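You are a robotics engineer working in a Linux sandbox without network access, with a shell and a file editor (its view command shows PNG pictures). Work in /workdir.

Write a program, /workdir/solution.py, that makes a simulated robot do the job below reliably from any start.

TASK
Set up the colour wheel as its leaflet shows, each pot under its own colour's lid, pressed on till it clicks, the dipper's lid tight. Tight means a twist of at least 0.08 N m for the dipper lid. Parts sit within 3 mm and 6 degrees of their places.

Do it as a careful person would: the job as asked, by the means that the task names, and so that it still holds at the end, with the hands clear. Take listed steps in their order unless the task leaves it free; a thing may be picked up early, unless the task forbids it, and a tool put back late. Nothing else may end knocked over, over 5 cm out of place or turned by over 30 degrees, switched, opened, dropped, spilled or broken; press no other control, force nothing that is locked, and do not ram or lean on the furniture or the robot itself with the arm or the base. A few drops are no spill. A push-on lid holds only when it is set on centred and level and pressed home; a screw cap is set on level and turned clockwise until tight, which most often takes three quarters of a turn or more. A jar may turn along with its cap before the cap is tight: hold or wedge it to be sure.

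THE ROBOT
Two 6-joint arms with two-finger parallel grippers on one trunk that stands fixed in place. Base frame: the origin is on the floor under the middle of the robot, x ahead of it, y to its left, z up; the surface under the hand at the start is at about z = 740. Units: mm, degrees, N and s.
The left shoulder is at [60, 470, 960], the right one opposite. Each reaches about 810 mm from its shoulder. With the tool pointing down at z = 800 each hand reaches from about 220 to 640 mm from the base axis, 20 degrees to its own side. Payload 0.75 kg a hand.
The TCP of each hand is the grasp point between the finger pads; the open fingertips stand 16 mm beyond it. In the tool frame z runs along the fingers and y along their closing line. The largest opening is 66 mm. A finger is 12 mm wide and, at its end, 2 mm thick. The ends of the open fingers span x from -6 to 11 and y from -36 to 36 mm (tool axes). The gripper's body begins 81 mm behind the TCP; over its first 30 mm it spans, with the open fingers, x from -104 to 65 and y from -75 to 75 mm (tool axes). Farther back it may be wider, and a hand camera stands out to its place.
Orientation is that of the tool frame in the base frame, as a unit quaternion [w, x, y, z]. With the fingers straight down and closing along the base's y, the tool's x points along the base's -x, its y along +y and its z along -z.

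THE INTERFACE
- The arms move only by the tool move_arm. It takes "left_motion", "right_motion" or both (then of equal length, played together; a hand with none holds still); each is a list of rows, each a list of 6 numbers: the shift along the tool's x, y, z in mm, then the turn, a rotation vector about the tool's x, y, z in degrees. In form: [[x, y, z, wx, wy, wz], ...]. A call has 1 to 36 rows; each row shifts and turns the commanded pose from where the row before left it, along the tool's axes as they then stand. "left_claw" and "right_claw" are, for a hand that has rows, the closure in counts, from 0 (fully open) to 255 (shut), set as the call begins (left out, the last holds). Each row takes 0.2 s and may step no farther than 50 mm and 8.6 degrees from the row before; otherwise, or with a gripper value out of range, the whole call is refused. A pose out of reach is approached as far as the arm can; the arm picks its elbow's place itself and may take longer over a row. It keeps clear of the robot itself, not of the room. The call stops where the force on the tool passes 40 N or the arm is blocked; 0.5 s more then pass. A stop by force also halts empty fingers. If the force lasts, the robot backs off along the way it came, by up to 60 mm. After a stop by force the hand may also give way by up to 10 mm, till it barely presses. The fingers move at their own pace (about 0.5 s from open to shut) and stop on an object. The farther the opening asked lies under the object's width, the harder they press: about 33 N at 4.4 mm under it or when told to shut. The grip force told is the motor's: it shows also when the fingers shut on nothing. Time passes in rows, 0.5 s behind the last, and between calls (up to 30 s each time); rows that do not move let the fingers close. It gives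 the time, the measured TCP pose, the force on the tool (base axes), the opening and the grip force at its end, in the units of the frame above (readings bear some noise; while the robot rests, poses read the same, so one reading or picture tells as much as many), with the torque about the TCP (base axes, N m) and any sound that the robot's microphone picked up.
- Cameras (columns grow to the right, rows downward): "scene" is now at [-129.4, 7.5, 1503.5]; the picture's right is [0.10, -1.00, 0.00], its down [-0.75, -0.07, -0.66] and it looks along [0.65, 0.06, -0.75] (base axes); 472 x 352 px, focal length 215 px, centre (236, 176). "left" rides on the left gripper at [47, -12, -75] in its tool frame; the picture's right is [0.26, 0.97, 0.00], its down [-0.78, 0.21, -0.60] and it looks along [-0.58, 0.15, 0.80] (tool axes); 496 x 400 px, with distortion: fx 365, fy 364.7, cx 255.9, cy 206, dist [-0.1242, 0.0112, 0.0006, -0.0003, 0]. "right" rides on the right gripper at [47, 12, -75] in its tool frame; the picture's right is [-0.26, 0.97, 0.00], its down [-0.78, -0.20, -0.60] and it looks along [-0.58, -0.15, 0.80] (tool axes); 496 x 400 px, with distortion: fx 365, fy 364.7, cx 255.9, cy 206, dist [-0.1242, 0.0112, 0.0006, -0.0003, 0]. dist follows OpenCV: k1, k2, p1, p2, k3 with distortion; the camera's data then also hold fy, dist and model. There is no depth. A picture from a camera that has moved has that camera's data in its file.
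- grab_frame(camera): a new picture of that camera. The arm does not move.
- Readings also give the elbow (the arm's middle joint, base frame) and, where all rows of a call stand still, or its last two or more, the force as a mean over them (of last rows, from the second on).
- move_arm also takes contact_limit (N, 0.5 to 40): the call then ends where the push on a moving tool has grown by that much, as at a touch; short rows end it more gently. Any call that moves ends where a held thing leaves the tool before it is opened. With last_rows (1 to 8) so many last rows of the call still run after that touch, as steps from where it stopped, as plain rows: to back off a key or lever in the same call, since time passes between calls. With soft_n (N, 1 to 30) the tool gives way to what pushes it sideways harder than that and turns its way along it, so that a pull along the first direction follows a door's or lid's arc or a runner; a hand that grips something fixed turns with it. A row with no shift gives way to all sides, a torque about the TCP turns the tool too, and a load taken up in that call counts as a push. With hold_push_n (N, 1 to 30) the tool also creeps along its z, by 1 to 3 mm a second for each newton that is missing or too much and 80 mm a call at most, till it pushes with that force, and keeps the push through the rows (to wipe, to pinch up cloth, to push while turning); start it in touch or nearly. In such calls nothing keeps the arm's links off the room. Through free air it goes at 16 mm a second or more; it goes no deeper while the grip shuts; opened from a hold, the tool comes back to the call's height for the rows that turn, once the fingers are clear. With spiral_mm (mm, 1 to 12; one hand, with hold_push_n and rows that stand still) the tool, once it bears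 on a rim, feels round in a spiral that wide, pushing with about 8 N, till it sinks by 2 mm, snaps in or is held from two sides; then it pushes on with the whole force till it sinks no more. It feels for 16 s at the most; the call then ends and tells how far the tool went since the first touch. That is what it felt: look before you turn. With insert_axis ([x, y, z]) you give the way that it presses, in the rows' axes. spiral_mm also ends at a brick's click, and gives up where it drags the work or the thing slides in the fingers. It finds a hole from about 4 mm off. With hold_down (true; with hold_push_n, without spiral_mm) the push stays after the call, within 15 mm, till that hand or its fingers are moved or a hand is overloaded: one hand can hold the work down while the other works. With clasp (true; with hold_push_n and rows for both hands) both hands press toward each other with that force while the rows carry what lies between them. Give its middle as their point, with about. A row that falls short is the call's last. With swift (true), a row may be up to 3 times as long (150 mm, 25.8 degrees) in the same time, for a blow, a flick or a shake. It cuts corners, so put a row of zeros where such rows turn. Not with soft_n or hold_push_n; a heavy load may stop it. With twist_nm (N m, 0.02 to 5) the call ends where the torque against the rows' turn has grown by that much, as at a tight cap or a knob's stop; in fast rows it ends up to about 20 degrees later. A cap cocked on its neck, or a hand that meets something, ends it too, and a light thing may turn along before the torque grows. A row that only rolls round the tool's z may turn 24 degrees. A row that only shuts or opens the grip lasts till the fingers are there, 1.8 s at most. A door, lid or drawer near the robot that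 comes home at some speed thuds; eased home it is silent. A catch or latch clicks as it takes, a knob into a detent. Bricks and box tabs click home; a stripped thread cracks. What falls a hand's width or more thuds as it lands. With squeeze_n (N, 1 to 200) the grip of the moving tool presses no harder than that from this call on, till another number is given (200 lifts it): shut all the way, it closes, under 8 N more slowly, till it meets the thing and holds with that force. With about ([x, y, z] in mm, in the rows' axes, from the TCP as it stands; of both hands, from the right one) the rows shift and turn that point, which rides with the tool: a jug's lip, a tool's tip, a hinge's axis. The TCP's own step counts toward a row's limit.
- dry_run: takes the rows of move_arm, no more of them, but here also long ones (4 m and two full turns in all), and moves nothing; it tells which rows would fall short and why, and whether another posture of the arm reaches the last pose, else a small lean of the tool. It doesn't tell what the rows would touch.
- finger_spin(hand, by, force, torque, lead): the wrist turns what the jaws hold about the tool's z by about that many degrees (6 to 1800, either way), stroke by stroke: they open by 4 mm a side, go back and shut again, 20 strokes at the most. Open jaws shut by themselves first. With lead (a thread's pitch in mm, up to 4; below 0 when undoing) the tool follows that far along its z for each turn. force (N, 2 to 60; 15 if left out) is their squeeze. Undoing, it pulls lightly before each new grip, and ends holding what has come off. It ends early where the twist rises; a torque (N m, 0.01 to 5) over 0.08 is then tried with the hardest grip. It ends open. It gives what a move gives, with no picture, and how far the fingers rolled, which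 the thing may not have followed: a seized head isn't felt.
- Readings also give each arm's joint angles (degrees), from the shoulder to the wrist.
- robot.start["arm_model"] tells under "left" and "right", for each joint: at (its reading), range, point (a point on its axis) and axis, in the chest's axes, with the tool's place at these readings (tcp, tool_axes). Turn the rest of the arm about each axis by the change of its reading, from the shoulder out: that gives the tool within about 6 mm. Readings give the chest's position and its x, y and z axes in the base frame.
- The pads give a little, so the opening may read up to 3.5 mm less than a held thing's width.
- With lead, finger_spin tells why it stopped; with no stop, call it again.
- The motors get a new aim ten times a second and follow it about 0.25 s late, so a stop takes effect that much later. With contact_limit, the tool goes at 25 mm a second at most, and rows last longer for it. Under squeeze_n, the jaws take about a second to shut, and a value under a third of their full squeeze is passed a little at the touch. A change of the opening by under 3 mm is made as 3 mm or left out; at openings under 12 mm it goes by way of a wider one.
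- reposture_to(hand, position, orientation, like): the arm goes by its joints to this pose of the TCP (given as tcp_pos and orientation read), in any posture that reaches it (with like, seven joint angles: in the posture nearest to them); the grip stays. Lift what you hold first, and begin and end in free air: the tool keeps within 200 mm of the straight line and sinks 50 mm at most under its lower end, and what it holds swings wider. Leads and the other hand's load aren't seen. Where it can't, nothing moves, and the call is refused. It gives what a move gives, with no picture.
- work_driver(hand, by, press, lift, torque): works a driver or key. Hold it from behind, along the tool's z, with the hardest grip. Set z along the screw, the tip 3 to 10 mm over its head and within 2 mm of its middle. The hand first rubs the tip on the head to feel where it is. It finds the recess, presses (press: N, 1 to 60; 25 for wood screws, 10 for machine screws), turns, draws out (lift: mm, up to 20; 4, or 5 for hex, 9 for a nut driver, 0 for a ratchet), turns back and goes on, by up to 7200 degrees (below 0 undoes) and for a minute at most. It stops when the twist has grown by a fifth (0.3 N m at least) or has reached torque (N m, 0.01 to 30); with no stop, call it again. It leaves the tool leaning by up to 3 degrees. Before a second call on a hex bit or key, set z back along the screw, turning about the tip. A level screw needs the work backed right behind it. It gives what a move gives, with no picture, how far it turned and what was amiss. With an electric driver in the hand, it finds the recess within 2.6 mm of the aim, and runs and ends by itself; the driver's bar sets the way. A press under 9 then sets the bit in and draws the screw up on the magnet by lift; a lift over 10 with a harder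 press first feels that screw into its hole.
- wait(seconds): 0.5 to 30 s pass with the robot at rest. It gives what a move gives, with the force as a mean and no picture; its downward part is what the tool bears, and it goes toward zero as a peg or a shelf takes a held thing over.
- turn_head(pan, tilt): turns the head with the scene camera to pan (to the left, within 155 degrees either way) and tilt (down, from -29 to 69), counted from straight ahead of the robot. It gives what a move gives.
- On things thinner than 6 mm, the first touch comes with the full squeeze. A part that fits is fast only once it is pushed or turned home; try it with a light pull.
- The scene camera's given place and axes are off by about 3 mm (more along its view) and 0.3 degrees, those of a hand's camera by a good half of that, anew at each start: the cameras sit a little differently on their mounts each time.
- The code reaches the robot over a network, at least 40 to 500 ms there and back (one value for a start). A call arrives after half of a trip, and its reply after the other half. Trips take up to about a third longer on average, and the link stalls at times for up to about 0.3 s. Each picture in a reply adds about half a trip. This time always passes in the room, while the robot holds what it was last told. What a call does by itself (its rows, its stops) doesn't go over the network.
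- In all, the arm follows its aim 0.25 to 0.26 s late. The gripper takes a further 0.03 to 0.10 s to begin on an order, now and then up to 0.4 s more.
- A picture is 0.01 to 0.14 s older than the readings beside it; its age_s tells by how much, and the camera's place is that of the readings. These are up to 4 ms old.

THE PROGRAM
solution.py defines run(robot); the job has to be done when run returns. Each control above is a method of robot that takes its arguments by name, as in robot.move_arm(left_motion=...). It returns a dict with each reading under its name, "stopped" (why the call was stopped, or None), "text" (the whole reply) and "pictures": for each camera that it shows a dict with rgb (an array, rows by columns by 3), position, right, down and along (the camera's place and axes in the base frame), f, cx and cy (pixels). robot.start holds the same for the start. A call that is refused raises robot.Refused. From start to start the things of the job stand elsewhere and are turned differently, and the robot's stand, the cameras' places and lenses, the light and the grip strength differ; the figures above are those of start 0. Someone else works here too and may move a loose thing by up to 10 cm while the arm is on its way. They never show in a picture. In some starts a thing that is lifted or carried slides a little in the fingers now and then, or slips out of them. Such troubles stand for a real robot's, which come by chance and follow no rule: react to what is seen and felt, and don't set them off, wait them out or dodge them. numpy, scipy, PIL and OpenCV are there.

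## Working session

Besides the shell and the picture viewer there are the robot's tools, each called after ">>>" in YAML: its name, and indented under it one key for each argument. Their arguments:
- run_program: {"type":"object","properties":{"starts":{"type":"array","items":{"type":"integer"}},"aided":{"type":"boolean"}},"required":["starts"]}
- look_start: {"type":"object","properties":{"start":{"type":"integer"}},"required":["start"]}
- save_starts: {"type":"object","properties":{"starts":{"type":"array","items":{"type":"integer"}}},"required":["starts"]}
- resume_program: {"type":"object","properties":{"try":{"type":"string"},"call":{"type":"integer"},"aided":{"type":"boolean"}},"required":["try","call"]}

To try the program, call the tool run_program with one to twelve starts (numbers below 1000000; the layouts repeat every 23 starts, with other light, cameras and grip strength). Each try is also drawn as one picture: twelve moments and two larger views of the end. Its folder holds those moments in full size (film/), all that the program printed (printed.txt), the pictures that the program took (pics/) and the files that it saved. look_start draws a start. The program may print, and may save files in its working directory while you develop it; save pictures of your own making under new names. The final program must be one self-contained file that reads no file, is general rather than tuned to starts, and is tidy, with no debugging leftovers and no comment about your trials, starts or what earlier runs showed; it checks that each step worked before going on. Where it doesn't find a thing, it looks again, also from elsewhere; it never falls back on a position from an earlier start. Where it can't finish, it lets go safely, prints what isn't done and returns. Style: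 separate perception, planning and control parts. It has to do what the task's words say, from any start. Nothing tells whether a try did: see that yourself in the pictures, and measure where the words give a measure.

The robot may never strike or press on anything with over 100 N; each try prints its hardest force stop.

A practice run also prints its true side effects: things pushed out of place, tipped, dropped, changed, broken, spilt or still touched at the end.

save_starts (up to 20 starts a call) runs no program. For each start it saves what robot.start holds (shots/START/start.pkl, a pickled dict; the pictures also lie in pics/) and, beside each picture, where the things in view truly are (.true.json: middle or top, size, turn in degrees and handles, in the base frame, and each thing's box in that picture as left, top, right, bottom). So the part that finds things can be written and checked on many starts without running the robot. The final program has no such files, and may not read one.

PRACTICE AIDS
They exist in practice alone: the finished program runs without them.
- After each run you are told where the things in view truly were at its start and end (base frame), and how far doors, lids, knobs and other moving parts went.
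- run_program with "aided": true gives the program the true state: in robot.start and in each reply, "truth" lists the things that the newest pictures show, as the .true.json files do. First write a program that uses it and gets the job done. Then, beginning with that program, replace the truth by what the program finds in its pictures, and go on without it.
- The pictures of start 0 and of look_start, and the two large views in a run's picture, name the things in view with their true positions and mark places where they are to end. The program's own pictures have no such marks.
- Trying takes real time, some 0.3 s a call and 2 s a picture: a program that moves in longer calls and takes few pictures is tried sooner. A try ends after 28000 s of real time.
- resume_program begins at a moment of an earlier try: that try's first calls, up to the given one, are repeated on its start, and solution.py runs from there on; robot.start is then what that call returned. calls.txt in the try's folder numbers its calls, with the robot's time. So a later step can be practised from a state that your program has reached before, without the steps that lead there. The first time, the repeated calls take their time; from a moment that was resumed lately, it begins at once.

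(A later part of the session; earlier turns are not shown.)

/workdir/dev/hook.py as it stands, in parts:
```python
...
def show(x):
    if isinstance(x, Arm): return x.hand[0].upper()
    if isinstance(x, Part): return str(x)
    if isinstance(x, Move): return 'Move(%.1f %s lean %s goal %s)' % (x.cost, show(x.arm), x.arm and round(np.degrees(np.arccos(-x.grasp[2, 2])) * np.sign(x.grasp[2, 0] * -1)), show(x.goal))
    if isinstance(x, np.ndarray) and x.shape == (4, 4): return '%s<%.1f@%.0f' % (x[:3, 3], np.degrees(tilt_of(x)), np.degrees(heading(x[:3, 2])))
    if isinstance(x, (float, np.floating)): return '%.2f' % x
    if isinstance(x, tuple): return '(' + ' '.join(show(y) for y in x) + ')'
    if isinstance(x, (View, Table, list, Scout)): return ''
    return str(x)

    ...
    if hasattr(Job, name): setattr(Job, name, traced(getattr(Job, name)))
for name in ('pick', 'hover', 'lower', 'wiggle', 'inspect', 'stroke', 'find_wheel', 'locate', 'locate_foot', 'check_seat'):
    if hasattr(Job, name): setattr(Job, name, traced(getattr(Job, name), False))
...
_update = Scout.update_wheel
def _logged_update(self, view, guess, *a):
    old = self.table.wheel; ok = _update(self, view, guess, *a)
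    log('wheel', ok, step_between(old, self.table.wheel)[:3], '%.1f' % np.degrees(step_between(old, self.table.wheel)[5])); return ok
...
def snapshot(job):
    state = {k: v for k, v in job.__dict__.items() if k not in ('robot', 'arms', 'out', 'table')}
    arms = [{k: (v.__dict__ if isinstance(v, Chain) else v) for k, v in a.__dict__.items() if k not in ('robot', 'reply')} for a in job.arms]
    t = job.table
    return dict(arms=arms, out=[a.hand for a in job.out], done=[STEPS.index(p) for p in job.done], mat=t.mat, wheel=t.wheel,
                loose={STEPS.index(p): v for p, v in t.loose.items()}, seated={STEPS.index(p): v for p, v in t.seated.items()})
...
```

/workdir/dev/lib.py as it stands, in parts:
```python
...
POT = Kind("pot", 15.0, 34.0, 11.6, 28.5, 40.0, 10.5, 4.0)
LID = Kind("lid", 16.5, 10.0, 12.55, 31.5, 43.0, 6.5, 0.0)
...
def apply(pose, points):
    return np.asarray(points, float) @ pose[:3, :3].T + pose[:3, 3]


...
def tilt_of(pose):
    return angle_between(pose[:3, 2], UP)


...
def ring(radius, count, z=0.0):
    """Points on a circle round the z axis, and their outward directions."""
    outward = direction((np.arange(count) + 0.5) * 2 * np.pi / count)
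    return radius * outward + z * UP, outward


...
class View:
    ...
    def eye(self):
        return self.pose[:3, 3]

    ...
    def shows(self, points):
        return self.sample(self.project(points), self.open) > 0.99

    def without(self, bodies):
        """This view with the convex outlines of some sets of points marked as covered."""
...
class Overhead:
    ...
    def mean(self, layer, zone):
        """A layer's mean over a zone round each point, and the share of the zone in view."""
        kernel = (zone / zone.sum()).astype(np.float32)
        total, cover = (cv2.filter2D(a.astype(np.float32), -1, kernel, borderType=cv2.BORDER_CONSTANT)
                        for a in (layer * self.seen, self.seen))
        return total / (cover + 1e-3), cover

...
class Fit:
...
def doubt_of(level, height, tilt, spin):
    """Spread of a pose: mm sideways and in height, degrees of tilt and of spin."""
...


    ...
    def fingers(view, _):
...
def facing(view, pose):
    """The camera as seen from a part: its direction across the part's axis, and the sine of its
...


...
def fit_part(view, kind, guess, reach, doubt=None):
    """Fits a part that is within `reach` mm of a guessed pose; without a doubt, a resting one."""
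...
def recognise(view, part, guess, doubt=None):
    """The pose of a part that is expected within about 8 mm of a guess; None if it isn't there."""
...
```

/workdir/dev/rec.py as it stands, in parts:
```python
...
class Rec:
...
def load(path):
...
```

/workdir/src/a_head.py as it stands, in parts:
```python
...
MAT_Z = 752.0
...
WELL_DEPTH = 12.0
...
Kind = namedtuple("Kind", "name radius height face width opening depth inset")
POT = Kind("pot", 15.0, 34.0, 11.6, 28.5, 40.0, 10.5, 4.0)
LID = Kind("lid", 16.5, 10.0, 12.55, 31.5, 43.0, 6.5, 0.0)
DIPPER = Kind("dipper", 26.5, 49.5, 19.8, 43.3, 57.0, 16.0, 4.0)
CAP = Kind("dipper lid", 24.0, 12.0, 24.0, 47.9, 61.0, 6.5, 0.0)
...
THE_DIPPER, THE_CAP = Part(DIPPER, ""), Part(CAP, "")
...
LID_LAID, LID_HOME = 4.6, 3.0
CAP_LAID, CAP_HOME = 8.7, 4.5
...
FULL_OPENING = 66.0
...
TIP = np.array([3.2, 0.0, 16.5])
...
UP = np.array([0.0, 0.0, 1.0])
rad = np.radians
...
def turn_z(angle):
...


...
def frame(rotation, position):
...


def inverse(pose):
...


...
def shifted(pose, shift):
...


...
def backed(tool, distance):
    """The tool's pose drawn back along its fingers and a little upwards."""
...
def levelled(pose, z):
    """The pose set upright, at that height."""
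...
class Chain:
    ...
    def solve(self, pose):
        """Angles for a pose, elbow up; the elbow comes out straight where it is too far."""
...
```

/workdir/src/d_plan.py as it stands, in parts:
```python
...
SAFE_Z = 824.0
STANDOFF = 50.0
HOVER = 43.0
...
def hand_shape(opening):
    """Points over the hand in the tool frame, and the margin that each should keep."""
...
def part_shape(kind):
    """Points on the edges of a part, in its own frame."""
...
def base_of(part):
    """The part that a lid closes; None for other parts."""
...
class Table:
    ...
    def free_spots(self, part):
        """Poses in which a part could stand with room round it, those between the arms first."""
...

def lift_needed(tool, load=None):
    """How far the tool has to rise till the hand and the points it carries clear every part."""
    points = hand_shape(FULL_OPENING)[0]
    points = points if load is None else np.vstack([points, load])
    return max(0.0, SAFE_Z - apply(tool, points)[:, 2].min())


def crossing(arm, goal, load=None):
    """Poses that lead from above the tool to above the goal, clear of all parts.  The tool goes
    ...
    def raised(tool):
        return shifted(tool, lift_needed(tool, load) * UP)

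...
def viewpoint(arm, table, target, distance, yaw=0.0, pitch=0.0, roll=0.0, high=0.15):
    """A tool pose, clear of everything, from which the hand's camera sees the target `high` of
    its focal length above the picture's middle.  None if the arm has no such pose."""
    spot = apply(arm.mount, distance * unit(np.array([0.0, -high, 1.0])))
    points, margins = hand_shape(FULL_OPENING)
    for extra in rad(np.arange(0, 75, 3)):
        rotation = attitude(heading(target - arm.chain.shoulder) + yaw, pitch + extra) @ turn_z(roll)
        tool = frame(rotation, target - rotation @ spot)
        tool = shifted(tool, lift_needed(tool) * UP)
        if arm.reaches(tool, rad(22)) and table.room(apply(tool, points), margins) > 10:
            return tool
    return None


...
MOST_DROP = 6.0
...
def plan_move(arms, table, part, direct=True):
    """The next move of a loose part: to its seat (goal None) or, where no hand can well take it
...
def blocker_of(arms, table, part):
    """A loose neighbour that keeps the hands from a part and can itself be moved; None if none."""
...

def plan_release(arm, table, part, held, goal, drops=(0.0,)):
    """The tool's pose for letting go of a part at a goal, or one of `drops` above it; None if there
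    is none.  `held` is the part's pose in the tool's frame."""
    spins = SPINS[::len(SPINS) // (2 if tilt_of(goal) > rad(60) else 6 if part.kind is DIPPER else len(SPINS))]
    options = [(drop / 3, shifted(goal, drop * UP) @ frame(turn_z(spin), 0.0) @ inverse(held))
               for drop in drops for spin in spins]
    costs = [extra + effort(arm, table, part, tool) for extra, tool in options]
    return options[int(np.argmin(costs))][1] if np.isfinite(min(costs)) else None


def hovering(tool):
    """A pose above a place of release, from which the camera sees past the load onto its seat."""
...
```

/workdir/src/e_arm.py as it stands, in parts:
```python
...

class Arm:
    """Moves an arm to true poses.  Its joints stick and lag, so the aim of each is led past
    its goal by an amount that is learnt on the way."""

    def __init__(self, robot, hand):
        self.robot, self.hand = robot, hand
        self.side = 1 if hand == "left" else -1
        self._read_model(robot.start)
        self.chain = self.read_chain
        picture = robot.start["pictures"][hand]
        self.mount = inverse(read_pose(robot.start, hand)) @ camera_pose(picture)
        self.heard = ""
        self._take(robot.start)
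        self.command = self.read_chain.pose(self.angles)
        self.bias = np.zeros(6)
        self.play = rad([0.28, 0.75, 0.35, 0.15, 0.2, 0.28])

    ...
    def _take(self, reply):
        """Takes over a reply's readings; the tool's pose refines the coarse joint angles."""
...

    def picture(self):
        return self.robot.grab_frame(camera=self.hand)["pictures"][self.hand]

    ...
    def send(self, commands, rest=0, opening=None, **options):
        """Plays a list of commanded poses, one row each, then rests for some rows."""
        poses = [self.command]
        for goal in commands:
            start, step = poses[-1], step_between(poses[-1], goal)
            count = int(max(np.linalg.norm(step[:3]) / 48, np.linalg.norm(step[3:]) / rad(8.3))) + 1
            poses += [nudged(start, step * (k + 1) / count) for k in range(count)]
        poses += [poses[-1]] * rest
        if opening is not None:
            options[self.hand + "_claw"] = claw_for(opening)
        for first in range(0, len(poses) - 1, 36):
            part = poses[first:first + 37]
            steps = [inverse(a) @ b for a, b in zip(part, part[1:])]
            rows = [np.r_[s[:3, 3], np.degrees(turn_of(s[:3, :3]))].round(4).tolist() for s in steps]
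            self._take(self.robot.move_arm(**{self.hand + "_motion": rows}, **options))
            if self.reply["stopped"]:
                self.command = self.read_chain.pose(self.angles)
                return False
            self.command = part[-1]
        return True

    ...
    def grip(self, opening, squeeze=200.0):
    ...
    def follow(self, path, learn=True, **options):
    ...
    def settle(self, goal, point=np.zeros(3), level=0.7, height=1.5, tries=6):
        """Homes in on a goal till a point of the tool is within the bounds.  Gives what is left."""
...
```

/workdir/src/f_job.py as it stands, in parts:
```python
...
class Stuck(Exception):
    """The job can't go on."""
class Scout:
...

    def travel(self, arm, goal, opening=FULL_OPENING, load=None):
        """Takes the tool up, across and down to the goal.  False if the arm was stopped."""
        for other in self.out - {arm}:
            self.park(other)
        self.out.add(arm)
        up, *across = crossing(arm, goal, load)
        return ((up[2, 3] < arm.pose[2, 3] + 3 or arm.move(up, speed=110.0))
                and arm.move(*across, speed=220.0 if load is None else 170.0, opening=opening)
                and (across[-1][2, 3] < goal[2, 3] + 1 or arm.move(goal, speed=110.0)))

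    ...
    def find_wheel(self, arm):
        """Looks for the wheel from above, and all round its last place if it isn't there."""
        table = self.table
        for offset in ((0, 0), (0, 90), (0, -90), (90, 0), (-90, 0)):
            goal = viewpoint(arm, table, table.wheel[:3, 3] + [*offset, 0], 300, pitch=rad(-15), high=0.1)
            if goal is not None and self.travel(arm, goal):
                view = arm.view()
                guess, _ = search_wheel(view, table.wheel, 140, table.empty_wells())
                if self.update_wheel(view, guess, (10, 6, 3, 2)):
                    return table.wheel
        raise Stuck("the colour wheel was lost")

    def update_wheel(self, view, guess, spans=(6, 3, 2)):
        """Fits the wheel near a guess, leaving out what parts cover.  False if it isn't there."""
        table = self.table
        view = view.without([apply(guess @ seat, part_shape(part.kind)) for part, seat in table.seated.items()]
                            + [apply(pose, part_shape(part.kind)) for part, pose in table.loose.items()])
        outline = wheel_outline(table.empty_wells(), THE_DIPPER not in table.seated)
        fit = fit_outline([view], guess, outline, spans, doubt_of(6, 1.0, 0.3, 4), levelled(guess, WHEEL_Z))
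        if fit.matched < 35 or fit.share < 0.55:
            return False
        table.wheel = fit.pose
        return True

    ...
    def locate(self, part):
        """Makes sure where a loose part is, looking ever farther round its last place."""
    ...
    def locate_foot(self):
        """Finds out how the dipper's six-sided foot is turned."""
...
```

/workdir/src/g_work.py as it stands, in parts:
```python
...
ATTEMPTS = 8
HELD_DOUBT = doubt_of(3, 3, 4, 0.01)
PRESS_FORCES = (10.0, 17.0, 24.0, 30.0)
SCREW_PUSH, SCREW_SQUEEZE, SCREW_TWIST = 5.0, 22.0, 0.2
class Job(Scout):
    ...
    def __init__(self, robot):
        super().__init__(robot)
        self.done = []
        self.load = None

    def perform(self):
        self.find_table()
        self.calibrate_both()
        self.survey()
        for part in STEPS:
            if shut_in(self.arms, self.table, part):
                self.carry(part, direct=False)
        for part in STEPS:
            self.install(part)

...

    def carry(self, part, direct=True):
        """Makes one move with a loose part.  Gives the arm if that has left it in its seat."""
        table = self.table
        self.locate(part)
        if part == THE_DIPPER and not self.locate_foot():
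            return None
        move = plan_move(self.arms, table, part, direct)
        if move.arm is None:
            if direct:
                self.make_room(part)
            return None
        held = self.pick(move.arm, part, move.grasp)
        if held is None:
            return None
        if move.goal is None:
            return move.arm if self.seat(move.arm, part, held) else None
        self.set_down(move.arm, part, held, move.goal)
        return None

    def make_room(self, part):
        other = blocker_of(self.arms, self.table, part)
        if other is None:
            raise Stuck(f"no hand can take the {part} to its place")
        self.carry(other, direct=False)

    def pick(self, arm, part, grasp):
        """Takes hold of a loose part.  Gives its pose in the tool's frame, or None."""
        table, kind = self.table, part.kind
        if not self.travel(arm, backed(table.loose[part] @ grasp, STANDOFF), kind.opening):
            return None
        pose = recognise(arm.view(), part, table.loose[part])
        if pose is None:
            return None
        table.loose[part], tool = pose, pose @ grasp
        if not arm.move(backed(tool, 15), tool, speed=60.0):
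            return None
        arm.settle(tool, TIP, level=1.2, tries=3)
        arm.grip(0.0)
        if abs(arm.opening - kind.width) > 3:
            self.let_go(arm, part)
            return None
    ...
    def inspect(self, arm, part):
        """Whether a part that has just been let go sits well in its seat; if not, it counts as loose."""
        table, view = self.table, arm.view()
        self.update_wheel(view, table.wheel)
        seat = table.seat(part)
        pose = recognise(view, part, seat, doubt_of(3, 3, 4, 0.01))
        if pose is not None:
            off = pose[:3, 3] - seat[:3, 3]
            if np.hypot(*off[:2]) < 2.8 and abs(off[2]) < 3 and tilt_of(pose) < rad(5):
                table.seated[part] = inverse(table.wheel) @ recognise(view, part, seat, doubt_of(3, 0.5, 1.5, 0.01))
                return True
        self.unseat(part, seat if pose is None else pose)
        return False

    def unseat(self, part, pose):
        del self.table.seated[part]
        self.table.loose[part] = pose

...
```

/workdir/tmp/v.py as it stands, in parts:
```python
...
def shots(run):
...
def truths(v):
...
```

```bash
cd /workdir && cat tmp/mont.py; grep -n "wheel\|hover\|install" runs/016_start2/trace.txt | cut -c1-150 | head -70
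cat > tmp/h1.py <<'E'
from v import *
V=shots('runs/016_start2')
H=[v for v in V if v.tag=='hover']
ims=[]
for v in H[:9]:
    im=v.image[...,::-1].astype(np.uint8).copy(); cv2.putText(im,str(v.n),(3,14),0,0.5,(0,0,255),1); ims.append(im)
rows=[np.hstack(ims[i:i+3]) for i in range(0,9,3)]
cv2.imwrite('tmp/h1.png',np.vstack(rows))
E
PYTHONPATH=tmp python3 tmp/h1.py
```

```text
import sys, cv2, numpy as np
def mont(files, out, cols=3, scale=1.0, crop=None, label=True):
    ims=[]
    for f in files:
        im=cv2.imread(f) if isinstance(f,str) else f
        if crop: im=im[crop[1]:crop[3],crop[0]:crop[2]]
        im=cv2.resize(im,None,fx=scale,fy=scale,interpolation=cv2.INTER_CUBIC)
        if label and isinstance(f,str):
            cv2.putText(im,'/'.join(f.split('/')[-3::2]),(3,12),0,0.4,(0,0,255),1)
        ims.append(im)
    h=max(i.shape[0] for i in ims); w=max(i.shape[1] for i in ims)
    rows=(len(ims)+cols-1)//cols
    M=np.zeros((rows*h,cols*w,3),np.uint8)
    for k,i in enumerate(ims):
        r,c=divmod(k,cols); M[r*h:r*h+i.shape[0],c*w:c*w+i.shape[1]]=i
    cv2.imwrite(out,M)
if __name__=='__main__':
    mont(sys.argv[4:],sys.argv[1],int(sys.argv[2]),float(sys.argv[3]))
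2:  48   wheel True [-14.8   1.4  -0.2] 0.1
3:  48   < find_wheel L = [501.5  53.1 768.9]<0.1@-43
7:  80  > install dipper
22:  98     < hover L dipper [ 1.1  0.  -2.8]<163.9@180 [508.2  57.6 805.1]<163.9@-59 = ( [ 0.8  0.2 -2.2]<164.6@-179)
23:  98     wheel True [-0.1 -0.4 -0.6] 0.0
29: 106   wheel True [ 0.4 -0.3  0.1] -0.2
33: 106  < install = None
34: 106  > install dipper lid
44: 121     < hover R dipper lid [-0.4  0.  10.4]<145.8@180 [503.5  54.4 822.2]<145.8@50 = ( [-0.3 -0.3 11.7]<147.4@-180)
45: 121     wheel True [0.6 0.4 0.1] 0.2
52: 128   wheel True [ 0.1 -0.   0. ] -0.1
63: 152    wheel True [-0.8 -1.1 -0.2] -0.1
72: 172    wheel True [0.3 0.2 0. ] -0.1
75: 172  < install = None
76: 172  > install pink pot
86: 184     < hover L pink pot [-0.1  0.   2.3]<153.0@-179 [459.   10.4 793.4]<153.0@-40 = ( [-0.6  0.2  1.3]<154.1@179)
87: 184     wheel False [0. 0. 0.] 0.0
91: 188      < hover L pink pot [-0.6  0.2  1.3]<154.1@179 [342.4  20.6 775.4]<154.1@-89 = ( [-0.7  0.1  1.3]<153.7@180)
95: 200     wheel True [0.3 0.2 0.6] 0.1
96: 200     < find_wheel L = [508.   58.2 769.1]<0.1@-36
108: 211     < hover L pink pot [2.9 0.  2. ]<163.9@180 [462.4   9.4 794.8]<164.0@-9 = ( [2.9 0.1 1.4]<165.9@-179)
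109: 211     wheel True [-0.8  0.2 -0. ] 0.0
115: 219   wheel True [ 0.1  0.7 -0. ] 0.1
119: 219  < install = None
120: 219  > install red pot
130: 232     < hover L red pot [3.6 0.  4.7]<157.0@-179 [508.7 -10.2 797.8]<157.0@-60 = ( [3.7 0.1 3.5]<158.2@-178)
131: 232     wheel True [ 0.2 -1.2 -0.5] -0.2
138: 252   wheel True [ 0.4 -0.3 -0.1] -0.1
142: 252  < install = None
143: 252  > install orange pot
153: 265     < hover L orange pot [-0.2  0.   3.6]<153.0@-179 [555.3  11.3 794.5]<153.1@-61 = ( [1.2 0.3 2.8]<153.7@-180)
154: 265     wheel True [-0.1  0.4  0.5] -0.1
160: 275   wheel True [0.1 0.5 0. ] -0.2
164: 275  < install = None
165: 275  > install yellow pot
175: 290     < hover L yellow pot [1.  0.  1.5]<157.4@-177 [576.2  58.2 793.8]<157.4@-32 = ( [ 1.4 -0.   0.6]<158.7@-177)
176: 290     wheel True [ 0.2 -0.7 -0.7] 0.3
183: 309   wheel True [ 1.1 -0.4  0.1] 0.8
187: 309  < install = None
188: 309  > install green pot
198: 324     < hover L green pot [-0.2  0.   1.5]<163.9@-176 [556.  106.8 793. ]<163.9@-52 = ( [ 0.5 -0.   1.2]<164.4@-175)
199: 324     wheel False [0. 0. 0.] 0.0
203: 328      < hover L green pot [ 0.5 -0.   1.2]<164.4@-175 [342.7  19.4 775.8]<164.4@-65 = ( [ 0.6 -0.1  1. ]<164.2@-176)
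207: 338     wheel True [-0.9  0.3  0.7] -1.2
208: 338     < find_wheel L = [508.3  57.7 769.2]<0.2@-51
220: 350     < hover L green pot [1.2 0.  1.6]<164.3@-180 [557.  105.  794.1]<164.5@-51 = ( [1.  0.1 1. ]<165.2@178)
221: 350     wheel False [0. 0. 0.] 0.0
225: 354      < hover L green pot [1.  0.1 1. ]<165.2@178 [342.8  18.8 775.7]<165.2@-59 = ( [0.9 0.2 1.1]<165.2@180)
229: 364     wheel True [ 0.5 -0.3 -0.2] 0.3
230: 364     < find_wheel L = [508.8  57.4 769.1]<0.1@-9
242: 375     < hover L green pot [2. 0. 2.]<163.7@-179 [557.6 104.5 794.4]<163.8@-51 = ( [2.7 0.1 1.4]<164.2@179)
243: 375     wheel False [0. 0. 0.] 0.0
247: 379      < hover L green pot [2.7 0.1 1.4]<164.2@179 [343.6  17.5 776.6]<164.2@-59 = ( [2.7 0.1 1.4]<164.0@180)
251: 388     wheel True [ 0.  -0.2 -0. ] -0.0
252: 388     < find_wheel L = [508.8  57.1 769. ]<0.1@-5
264: 401     < hover L green pot [2.7 0.  2.7]<164.7@-179 [558.  103.9 795.3]<164.7@-51 = ( [3.  0.2 1.7]<165.7@-179)
265: 401     wheel False [0. 0. 0.] 0.0
269: 405      < hover L green pot [3.  0.2 1.7]<165.7@-179 [343.6  17.3 776.9]<165.7@-61 = ( [2.9 0.1 1.8]<165.7@-179)
273: 416     wheel True [ 0.1  0.1 -0. ] 0.0
274: 416     < find_wheel L = [508.9  57.2 769. ]<0.1@-24
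286: 430     < hover L green pot [2.2 0.  4. ]<164.3@180 [557.6 104.6 796.4]<164.4@-50 = ( [2.6 0.1 3.5]<165.0@-180)
287: 430     wheel False [0. 0. 0.] 0.0
291: 434      < hover L green pot [2.6 0.1 3.5]<165.0@-180 [343.2  18.1 778.6]<165.0@-61 = ( [2.4 0.1 3.8]<165.1@180)
295: 443     wheel True [-0.1  0.1 -0.2] 0.0
296: 443     < find_wheel L = [508.8  57.3 768.9]<0.1@-39
308: 454     < hover L green pot [2.  0.  1.8]<163.9@-180 [557.7 104.4 794.1]<164.0@-51 = ( [2.5 0.2 1.4]<164.5@179)
309: 454     wheel False [0. 0. 0.] 0.0
313: 458      < hover L green pot [2.5 0.2 1.4]<164.5@179 [343.4  17.7 776.5]<164.5@-59 = ( [2.4 0.2 1.5]<164.5@178)
317: 466     wheel True [ 0.4 -0.   0.3] 0.0
318: 466     < find_wheel L = [509.1  57.3 769.2]<0.1@-21Traceback (most recent call last):
  File "/workdir/tmp/h1.py", line 1, in <module>
    from v import *
  File "/workdir/tmp/v.py", line 2, in <module>
    from lib import *
  File "/workdir/dev/lib.py", line 14, in <module>
    import cv2
ModuleNotFoundError: No module named 'cv2'
```

View /workdir/tmp/h1.png

```text
The path /workdir/tmp/h1.png does not exist. Please provide a valid path.
```

View /workdir/tmp/h1.png

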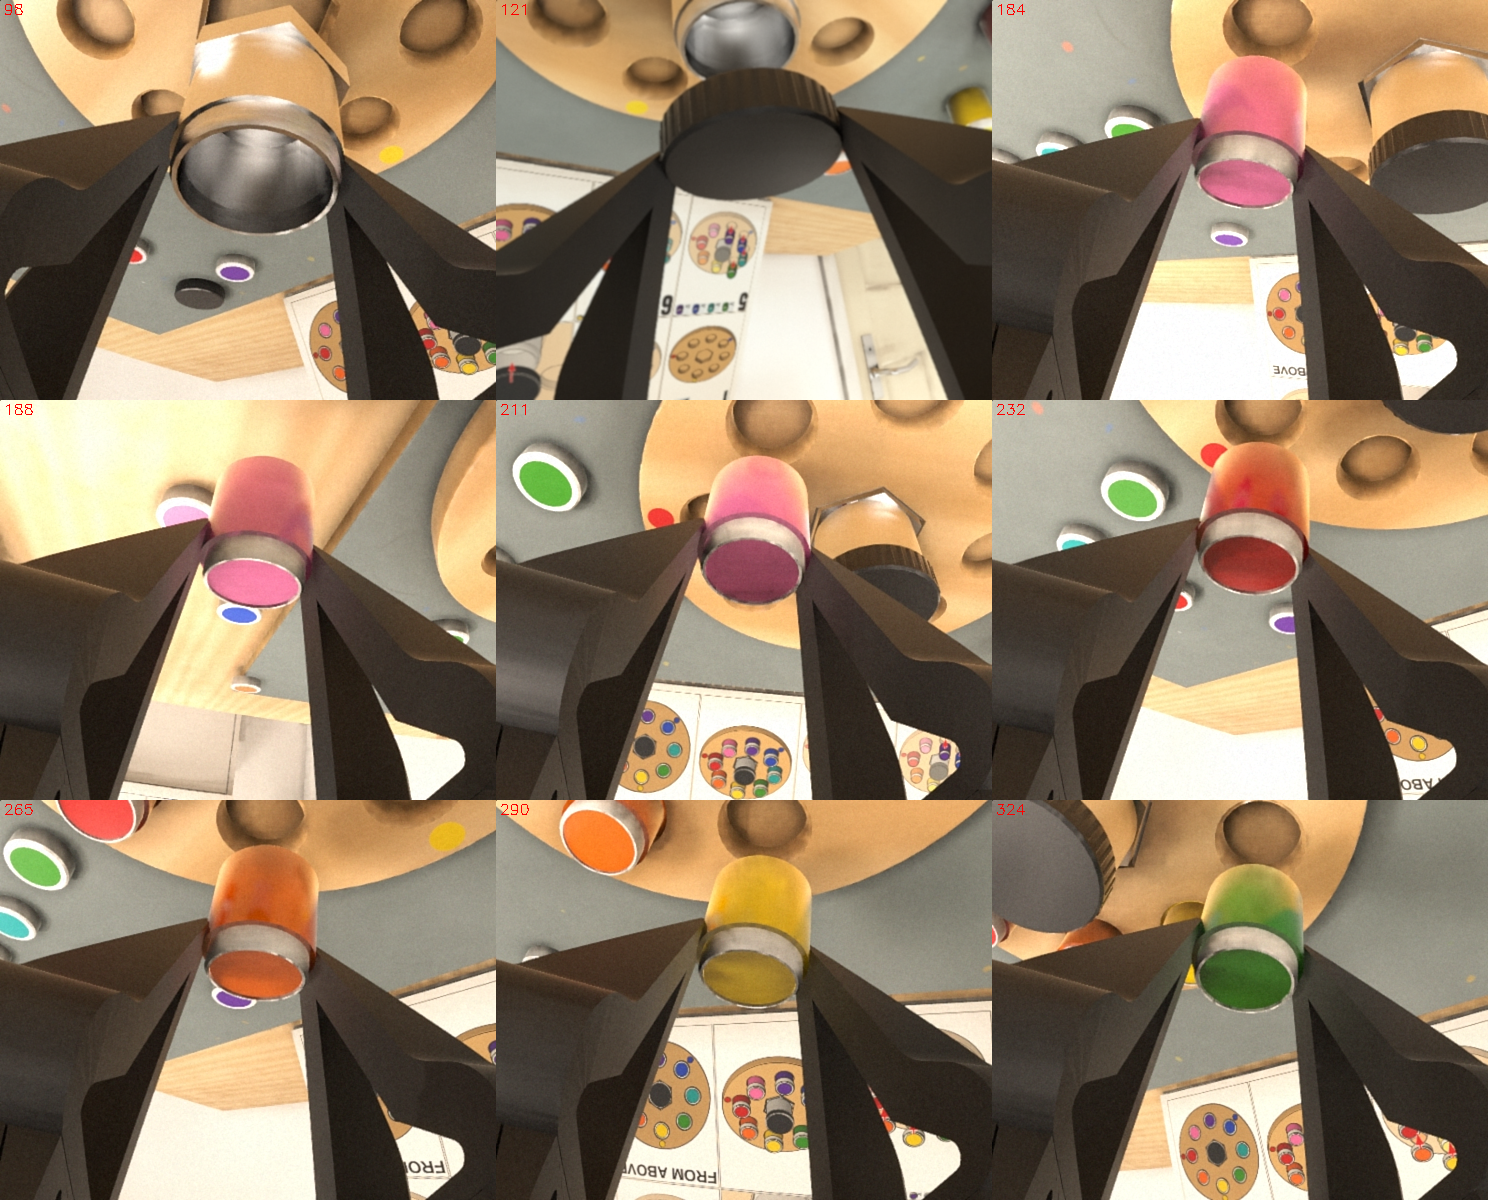

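```bash
cd /workdir && cat > tmp/h2.py <<'E'
from v import *
import lib
for run in ('runs/016_start1','runs/016_start2'):
    V=shots(run)
    for v in V:
        if v.tag not in ('pick','inspect','hover'): continue
        T=truths(v)
        for part,pose in T.items():
            if part.kind not in (POT,LID) or tilt_of(pose)>0.05: continue
            d=np.linalg.norm(pose[:3,3]-v.eye)
            if d>190 or v.tag=='hover': continue
            if v.shows(apply(pose,ring(13,12)[0])).mean()<0.9: continue
            a=recognise(v,part,pose,doubt_of(3,0.01,0.01,0.01))
            if a is None: continue
            b=fit_part(v,part.kind,a,1.0,doubt_of(3,5,0.01,0.01)); c=fit_part(v,part.kind,a,1.0,doubt_of(3,3,4,0.01))
            d2=np.linalg.norm(b.pose[:3,3]-v.eye); d1=np.linalg.norm(a[:3,3]-v.eye)
            if v.n<330: print(run[-1],v.n,v.tag,part,'d %.0f'%d,'xy err',a[:2,3]-pose[:2,3],'dz %.2f'%(b.pose[2,3]-a[2,3]),'radius %.2f'%(part.kind.face*d1/d2),'| dz %.2f tilt %.1f'%(c.pose[2,3]-a[2,3],np.degrees(tilt_of(c.pose))), 'rise %.2f'%facing(v,a)[1])
E
python3 tmp/h2.py
```

```text
1 194 pick pink pot d 137 xy err [-1.32 -0.96] dz 1.60 radius 11.77 | dz 1.37 tilt 0.5 rise 0.77
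1 223 pick pink pot d 137 xy err [-2.09 -0.44] dz 1.75 radius 11.76 | dz 1.44 tilt 0.7 rise 0.90
1 236 inspect pink pot d 135 xy err [-2.2  -1.39] dz 1.46 radius 11.74 | dz 1.30 tilt 0.5 rise 0.90
1 243 pick red pot d 137 xy err [-1.7  -0.93] dz 0.71 radius 11.66 | dz 0.67 tilt 0.4 rise 0.94
1 269 pick red pot d 136 xy err [-2.54 -0.59] dz 1.41 radius 11.74 | dz 1.19 tilt 0.3 rise 0.83
1 287 inspect red pot d 135 xy err [-1.98 -1.38] dz 0.74 radius 11.67 | dz 0.96 tilt 0.5 rise 0.85
1 294 pick orange pot d 137 xy err [-1.18 -1.03] dz 1.57 radius 11.77 | dz 1.69 tilt 0.5 rise 0.77
1 320 pick yellow pot d 176 xy err [-1.74  0.06] dz 0.86 radius 11.69 | dz 0.71 tilt 0.1 rise 0.61
1 320 pick orange pot d 136 xy err [-2.37 -0.12] dz 1.76 radius 11.79 | dz 1.33 tilt 0.7 rise 0.78
2 113 pick purple lid d 161 xy err [-3.32 -1.8 ] dz -0.84 radius 12.44 | dz -0.49 tilt 0.5 rise 0.60
2 177 pick pink pot d 141 xy err [-3.29  0.59] dz 1.72 radius 11.80 | dz 1.54 tilt 0.2 rise 0.72
2 205 pick pink pot d 136 xy err [-3.29 -1.76] dz 1.53 radius 11.76 | dz 1.26 tilt 0.4 rise 0.82
2 219 inspect pink pot d 137 xy err [-2.73  0.15] dz 1.64 radius 11.77 | dz 1.29 tilt 0.7 rise 0.82
2 224 pick red pot d 137 xy err [-3.58 -1.49] dz 0.78 radius 11.69 | dz 0.72 tilt 0.1 rise 0.75
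2 252 inspect red pot d 137 xy err [-3.21 -0.97] dz 0.85 radius 11.69 | dz 0.97 tilt 0.3 rise 0.77
2 257 pick orange pot d 139 xy err [-2.76 -0.33] dz 1.55 radius 11.78 | dz 1.42 tilt 0.5 rise 0.69
2 275 inspect orange pot d 134 xy err [-3.17 -0.78] dz 0.92 radius 11.72 | dz 0.83 tilt 0.1 rise 0.68
2 275 inspect red pot d 133 xy err [-2.76 -0.94] dz 0.70 radius 11.69 | dz 0.65 tilt 0.2 rise 0.68
2 281 pick yellow pot d 139 xy err [-3.92 -0.02] dz 0.97 radius 11.71 | dz 0.74 tilt 0.3 rise 0.76
2 309 inspect yellow pot d 136 xy err [-2.97  0.05] dz 1.22 radius 11.74 | dz 1.04 tilt 0.4 rise 0.74
2 309 inspect orange pot d 143 xy err [-2.03 -0.19] dz 1.23 radius 11.74 | dz 1.00 tilt 0.3 rise 0.70
2 315 pick green pot d 137 xy err [-3.89 -0.32] dz 0.75 radius 11.68 | dz 0.70 tilt 0.3 rise 0.82
```

```bash
cd /workdir && python3 - <<'E'
import re
def sub(path, old, new, count=1):
    s=open(path).read(); assert s.count(old)>=1, (path, old); open(path,'w').write(s.replace(old,new) if count==0 else s.replace(old,new,count))
sub('src/a_head.py','Kind("pot", 15.0, 34.0, 11.6,','Kind("pot", 15.0, 34.0, 11.7,')
# load kept by the arm
sub('src/d_plan.py','''def lift_needed(tool, load=None):
    """How far the tool has to rise till the hand and the points it carries clear every part."""
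    points = hand_shape(FULL_OPENING)[0]
    points = points if load is None else np.vstack([points, load])
    return max(0.0, SAFE_Z - apply(tool, points)[:, 2].min())


def crossing(arm, goal, load=None):''','''def lift_needed(arm, tool):
    """How far the tool has to rise till the hand and its load clear every part."""
    points = np.vstack([hand_shape(FULL_OPENING)[0], *arm.load_shape()])
    return max(0.0, SAFE_Z - apply(tool, points)[:, 2].min())


def crossing(arm, goal):''')
sub('src/d_plan.py','lift_needed(tool, load) * UP','lift_needed(arm, tool) * UP')
sub('src/d_plan.py','lift_needed(tool) * UP','lift_needed(arm, tool) * UP')
sub('src/d_plan.py','''def plan_release(arm, table, part, held, goal, drops=(0.0,)):
    """The tool's pose for letting go of a part at a goal, or one of `drops` above it; None if there
    is none.  `held` is the part's pose in the tool's frame."""
''','''def plan_release(arm, table, goal, drops):
    """The tool's pose for letting go of the arm's load at one of `drops` above a goal; None if
    there is none."""
    part = arm.load
''')
sub('src/d_plan.py','@ inverse(held))\n               for drop','@ inverse(arm.held))\n               for drop')
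sub('src/e_arm.py','''        self.heard = ""
        self._take(robot.start)''','''        self.heard = ""
        self.load, self.held = None, np.eye(4)  # the part in the hand, and its pose in the tool's frame
        self._take(robot.start)''')
sub('src/e_arm.py','''    def picture(self):''','''    def load_shape(self):
        """A list of the load's points in the tool's frame; empty without a load."""
        return [apply(self.held, part_shape(self.load.kind))] if self.load else []

    def picture(self):''')
sub('src/f_job.py','''    def travel(self, arm, goal, opening=FULL_OPENING, load=None):''','''    def travel(self, arm, goal, opening=FULL_OPENING):''')
sub('src/f_job.py','crossing(arm, goal, load)','crossing(arm, goal)')
sub('src/f_job.py','''arm.move(*across, speed=220.0 if load is None else 170.0, opening=opening)''','''arm.move(*across, speed=170.0 if arm.load else 220.0, opening=None if arm.load else opening)''')
sub('src/f_job.py','''                if self.update_wheel(view, guess, (10, 6, 3, 2)):''','''                if self.update_wheel(arm, view, guess, (10, 6, 3, 2), least=50):''')
sub('src/f_job.py','''    def update_wheel(self, view, guess, spans=(6, 3, 2)):''','''    def update_wheel(self, arm, view, guess, spans=(6, 3, 2), least=20):''')
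sub('src/f_job.py','''for part, pose in table.loose.items()])''','''for part, pose in table.loose.items()]
                            + [apply(arm.pose, points) for points in arm.load_shape()])''')
sub('src/f_job.py','fit.matched < 35 or','fit.matched < least or')
s=open('src/g_work.py').read()
a=s.index('    def carry('); b=s.index('    def unseat(')
new='''    def carry(self, part, direct=True):
        """Makes one move with a loose part.  Gives the arm if that has left it in its seat."""
        table = self.table
        self.locate(part)
        if part == THE_DIPPER and not self.locate_foot():
            return None
        move = plan_move(self.arms, table, part, direct)
        if move.arm is None:
            if direct:
                self.make_room(part)
            return None
        try:
            if self.pick(move.arm, part, move.grasp):
                if move.goal is None and self.seat(move.arm):
                    return move.arm
                self.set_down(move.arm, move.goal)
        except Slipped:
            table.loose[part] = levelled(move.arm.pose @ move.arm.held, MAT_Z + part.kind.height)
            move.arm.load = None
        return None

    def make_room(self, part):
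        other = blocker_of(self.arms, self.table, part)
        if other is None:
            raise Stuck(f"no hand can take the {part} to its place")
        self.carry(other, direct=False)

    def pick(self, arm, part, grasp):
        """Takes hold of a loose part.  False if it is not where it was, or not in the grip."""
        table, kind = self.table, part.kind
        if not self.travel(arm, backed(table.loose[part] @ grasp, STANDOFF), kind.opening):
            return False
        pose = recognise(arm.view(), part, table.loose[part])
        if pose is None:
            return False
        table.loose[part], tool = pose, pose @ grasp
        if not arm.move(backed(tool, 15), tool, speed=60.0):
            return False
        arm.settle(tool, TIP, level=1.2, tries=3)
        arm.grip(0.0)
        if abs(arm.opening - kind.width) > 3:
            self.let_go(arm, kind)
            return False
        arm.heard = ""
        arm.load, arm.held = part, inverse(arm.pose) @ table.loose.pop(part)
        arm.held[1, 3] = 0.0
        return True

    def let_go(self, arm, kind):
        arm.load = None
        arm.grip(kind.opening)
        arm.move(backed(arm.pose, STANDOFF), speed=70.0)

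    def hover(self, arm, tool):
        """Brings the load above its place of release and sees how it sits in the fingers.  Gives the view."""
        for _ in range(3):
            if self.travel(arm, hovering(tool)):
                break
        view = arm.view()
        if (seen := recognise(view, arm.load, arm.pose @ arm.held, HELD_DOUBT)) is not None:
            arm.held = inverse(arm.pose) @ seen
        return view

    def lower(self, arm, tool, entry):
        """Lowers the load straight down, aiming anew `entry` mm above the end.  Gives how far short
        of the end it stays."""
        above = shifted(tool, entry * UP)
        arm.move(shifted(tool, (HOVER - 5) * UP), above, speed=60.0)
        arm.settle(above, apply(arm.held, -arm.load.kind.height * UP))
        arm.move(tool, speed=20.0, learn=False)
        return arm.pose[2, 3] - tool[2, 3]

    def set_down(self, arm, goal=None):
        """Stands the load on the given spot or, failing that, on another free one."""
        table, part = self.table, arm.load
        for spot in [goal] * (goal is not None) + table.free_spots(part):
            if (tool := plan_release(arm, table, spot, RESTING_DROPS)) is None:
                continue
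            self.hover(arm, tool)
            if (tool := plan_release(arm, table, spot, RESTING_DROPS)) is not None:
                self.lower(arm, tool, 8.0)
                table.loose[part] = frame(spot[:3, :3], np.r_[(arm.pose @ arm.held)[:2, 3], spot[2, 3]])
                self.let_go(arm, part.kind)
                return
        raise Stuck(f"there is no place to put the {part} down")

    def seat(self, arm):
        """Lays the load into its seat and lets go of it.  False if it is still in the hand."""
        table, part, base = self.table, arm.load, base_of(arm.load)
        depth = part.kind.height - {LID: LID_LAID, CAP: CAP_LAID}[part.kind] if base else WELL_DEPTH
        drops = (-1.0,) if base else (1.0, 3.5, MOST_DROP)
        for _ in range(4):
            if (tool := plan_release(arm, table, table.seat(part), drops)) is None:
                break
            if not self.check_seat(arm, self.hover(arm, tool)):
                self.find_wheel(arm)
                continue
            seat = table.seat(part)
            if (tool := plan_release(arm, table, seat, drops)) is None:
                break
            way_in = depth - ((tool @ arm.held)[2, 3] - seat[2, 3])
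            short = self.lower(arm, tool, way_in + 2.5)
            if short > 0.6 * way_in:
                short = self.wiggle(arm, tool)
            if short < 0.6 * way_in or part.kind is CAP:
                table.seated[part] = inverse(table.wheel) @ seat
                self.let_go(arm, part.kind)
                return True
        return False

    def check_seat(self, arm, view):
        """Brings the wheel, and the part that a lid is to close, up to date from a close view."""
        table, base = self.table, base_of(arm.load)
        found = self.update_wheel(arm, view, table.wheel, (12, 6, 3, 2))
        view = view.without([apply(arm.pose, points) for points in arm.load_shape()])
        if base and (seen := recognise(view, base, table.wheel @ table.seated[base], SEATED_DOUBT)) is not None:
            table.seated[base] = inverse(table.wheel) @ seen
            return True
        return found

    def wiggle(self, arm, tool):
        """Feels for the way in with a load that has landed on an edge.  Gives how far short it stays."""
        middle = apply(tool, arm.held[:3, 3])
        if arm.load.kind is DIPPER:
            poses = [frame(turn_z(spin), middle) @ shifted(tool, -middle) for spin in rad([8, -8, 15, -15, 0])]
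        else:
            poses = [shifted(tool, offset) for offset in np.vstack([ring(2.0, 6)[0], ring(2.0, 6)[0][:1], np.zeros(3)])]
        start = arm.pose[2, 3]
        for pose in poses:
            arm.follow([arm.chain.solve(pose)], learn=False)
            if arm.pose[2, 3] < start - 3:
                break
        arm.follow([arm.chain.solve(tool)], learn=False)
        return arm.pose[2, 3] - tool[2, 3]

    def inspect(self, arm, part):
        """Whether a part that has just been let go sits well in its seat; if not, it counts as loose."""
        table, view = self.table, arm.view()
        self.update_wheel(arm, view, table.wheel)
        seat = table.seat(part)
        pose = recognise(view, part, seat, HELD_DOUBT)
        if pose is not None:
            off = pose[:3, 3] - seat[:3, 3]
            if np.hypot(*off[:2]) < 2.8 and abs(off[2]) < 3 and tilt_of(pose) < rad(5):
                resting = frame(seat[:3, :3], np.r_[pose[:2, 3], seat[2, 3]])
                table.seated[part] = inverse(table.wheel) @ fit_part(view, part.kind, resting, 2.0, SEATED_DOUBT).pose
                return True
        self.unseat(part, seat if pose is None else pose)
        return False

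'''
s=s[:a]+new+s[b:]
s=s.replace('        self.load = None\n\n    def perform','\n    def perform')
s=s.replace('HELD_DOUBT = doubt_of(3, 3, 4, 0.01)\n','HELD_DOUBT, SEATED_DOUBT = doubt_of(3, 3, 4, 0.01), doubt_of(3, 0.5, 1.5, 0.01)\nRESTING_DROPS = (0.5, 3.0)\n')
s=s.replace('self.update_wheel(view, table.wheel)','self.update_wheel(arm, view, table.wheel)')
open('src/g_work.py','w').write(s)
sub('src/e_arm.py','''class Arm:
    """Moves''','''class Slipped(Exception):
    """The load has left the fingers."""


class Arm:
    """Moves''')
sub('src/e_arm.py','''            if self.reply["stopped"]:
                self.command = self.read_chain.pose(self.angles)
                return False
            self.command = part[-1]
''','''            self.command = self.read_chain.pose(self.angles) if self.reply["stopped"] else part[-1]
            if self.load and self.opening < self.load.kind.width - 4:
                raise Slipped()
            if self.reply["stopped"]:
                return False
''')
sub('dev/hook.py','''def _logged_update(self, view, guess, *a):
    old = self.table.wheel; ok = _update(self, view, guess, *a)''','''def _logged_update(self, *a, **k):
    old = self.table.wheel; ok = _update(self, *a, **k)''')
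sub('dev/hook.py',"if k not in ('robot', 'reply')","if k not in ('robot', 'reply', 'load')")
sub('dev/hook.py',"'check_seat'):","'check_seat', 'let_go'):")
sub('dev/hook.py',"    if isinstance(x, Part): return str(x)","    if isinstance(x, Part): return str(x)\n    if isinstance(x, Kind): return x.name")
E
dev/build.sh hook.py && sed -n '/def screw/,$p' src/g_work.py | head -5
```

```text
    def screw(self):
        """Turns the dipper's lid clockwise, stroke by stroke, till it resists and sits low and level."""
        table = self.table
        for _ in range(5):
            cap = table.wheel @ table.seated[THE_CAP]
```

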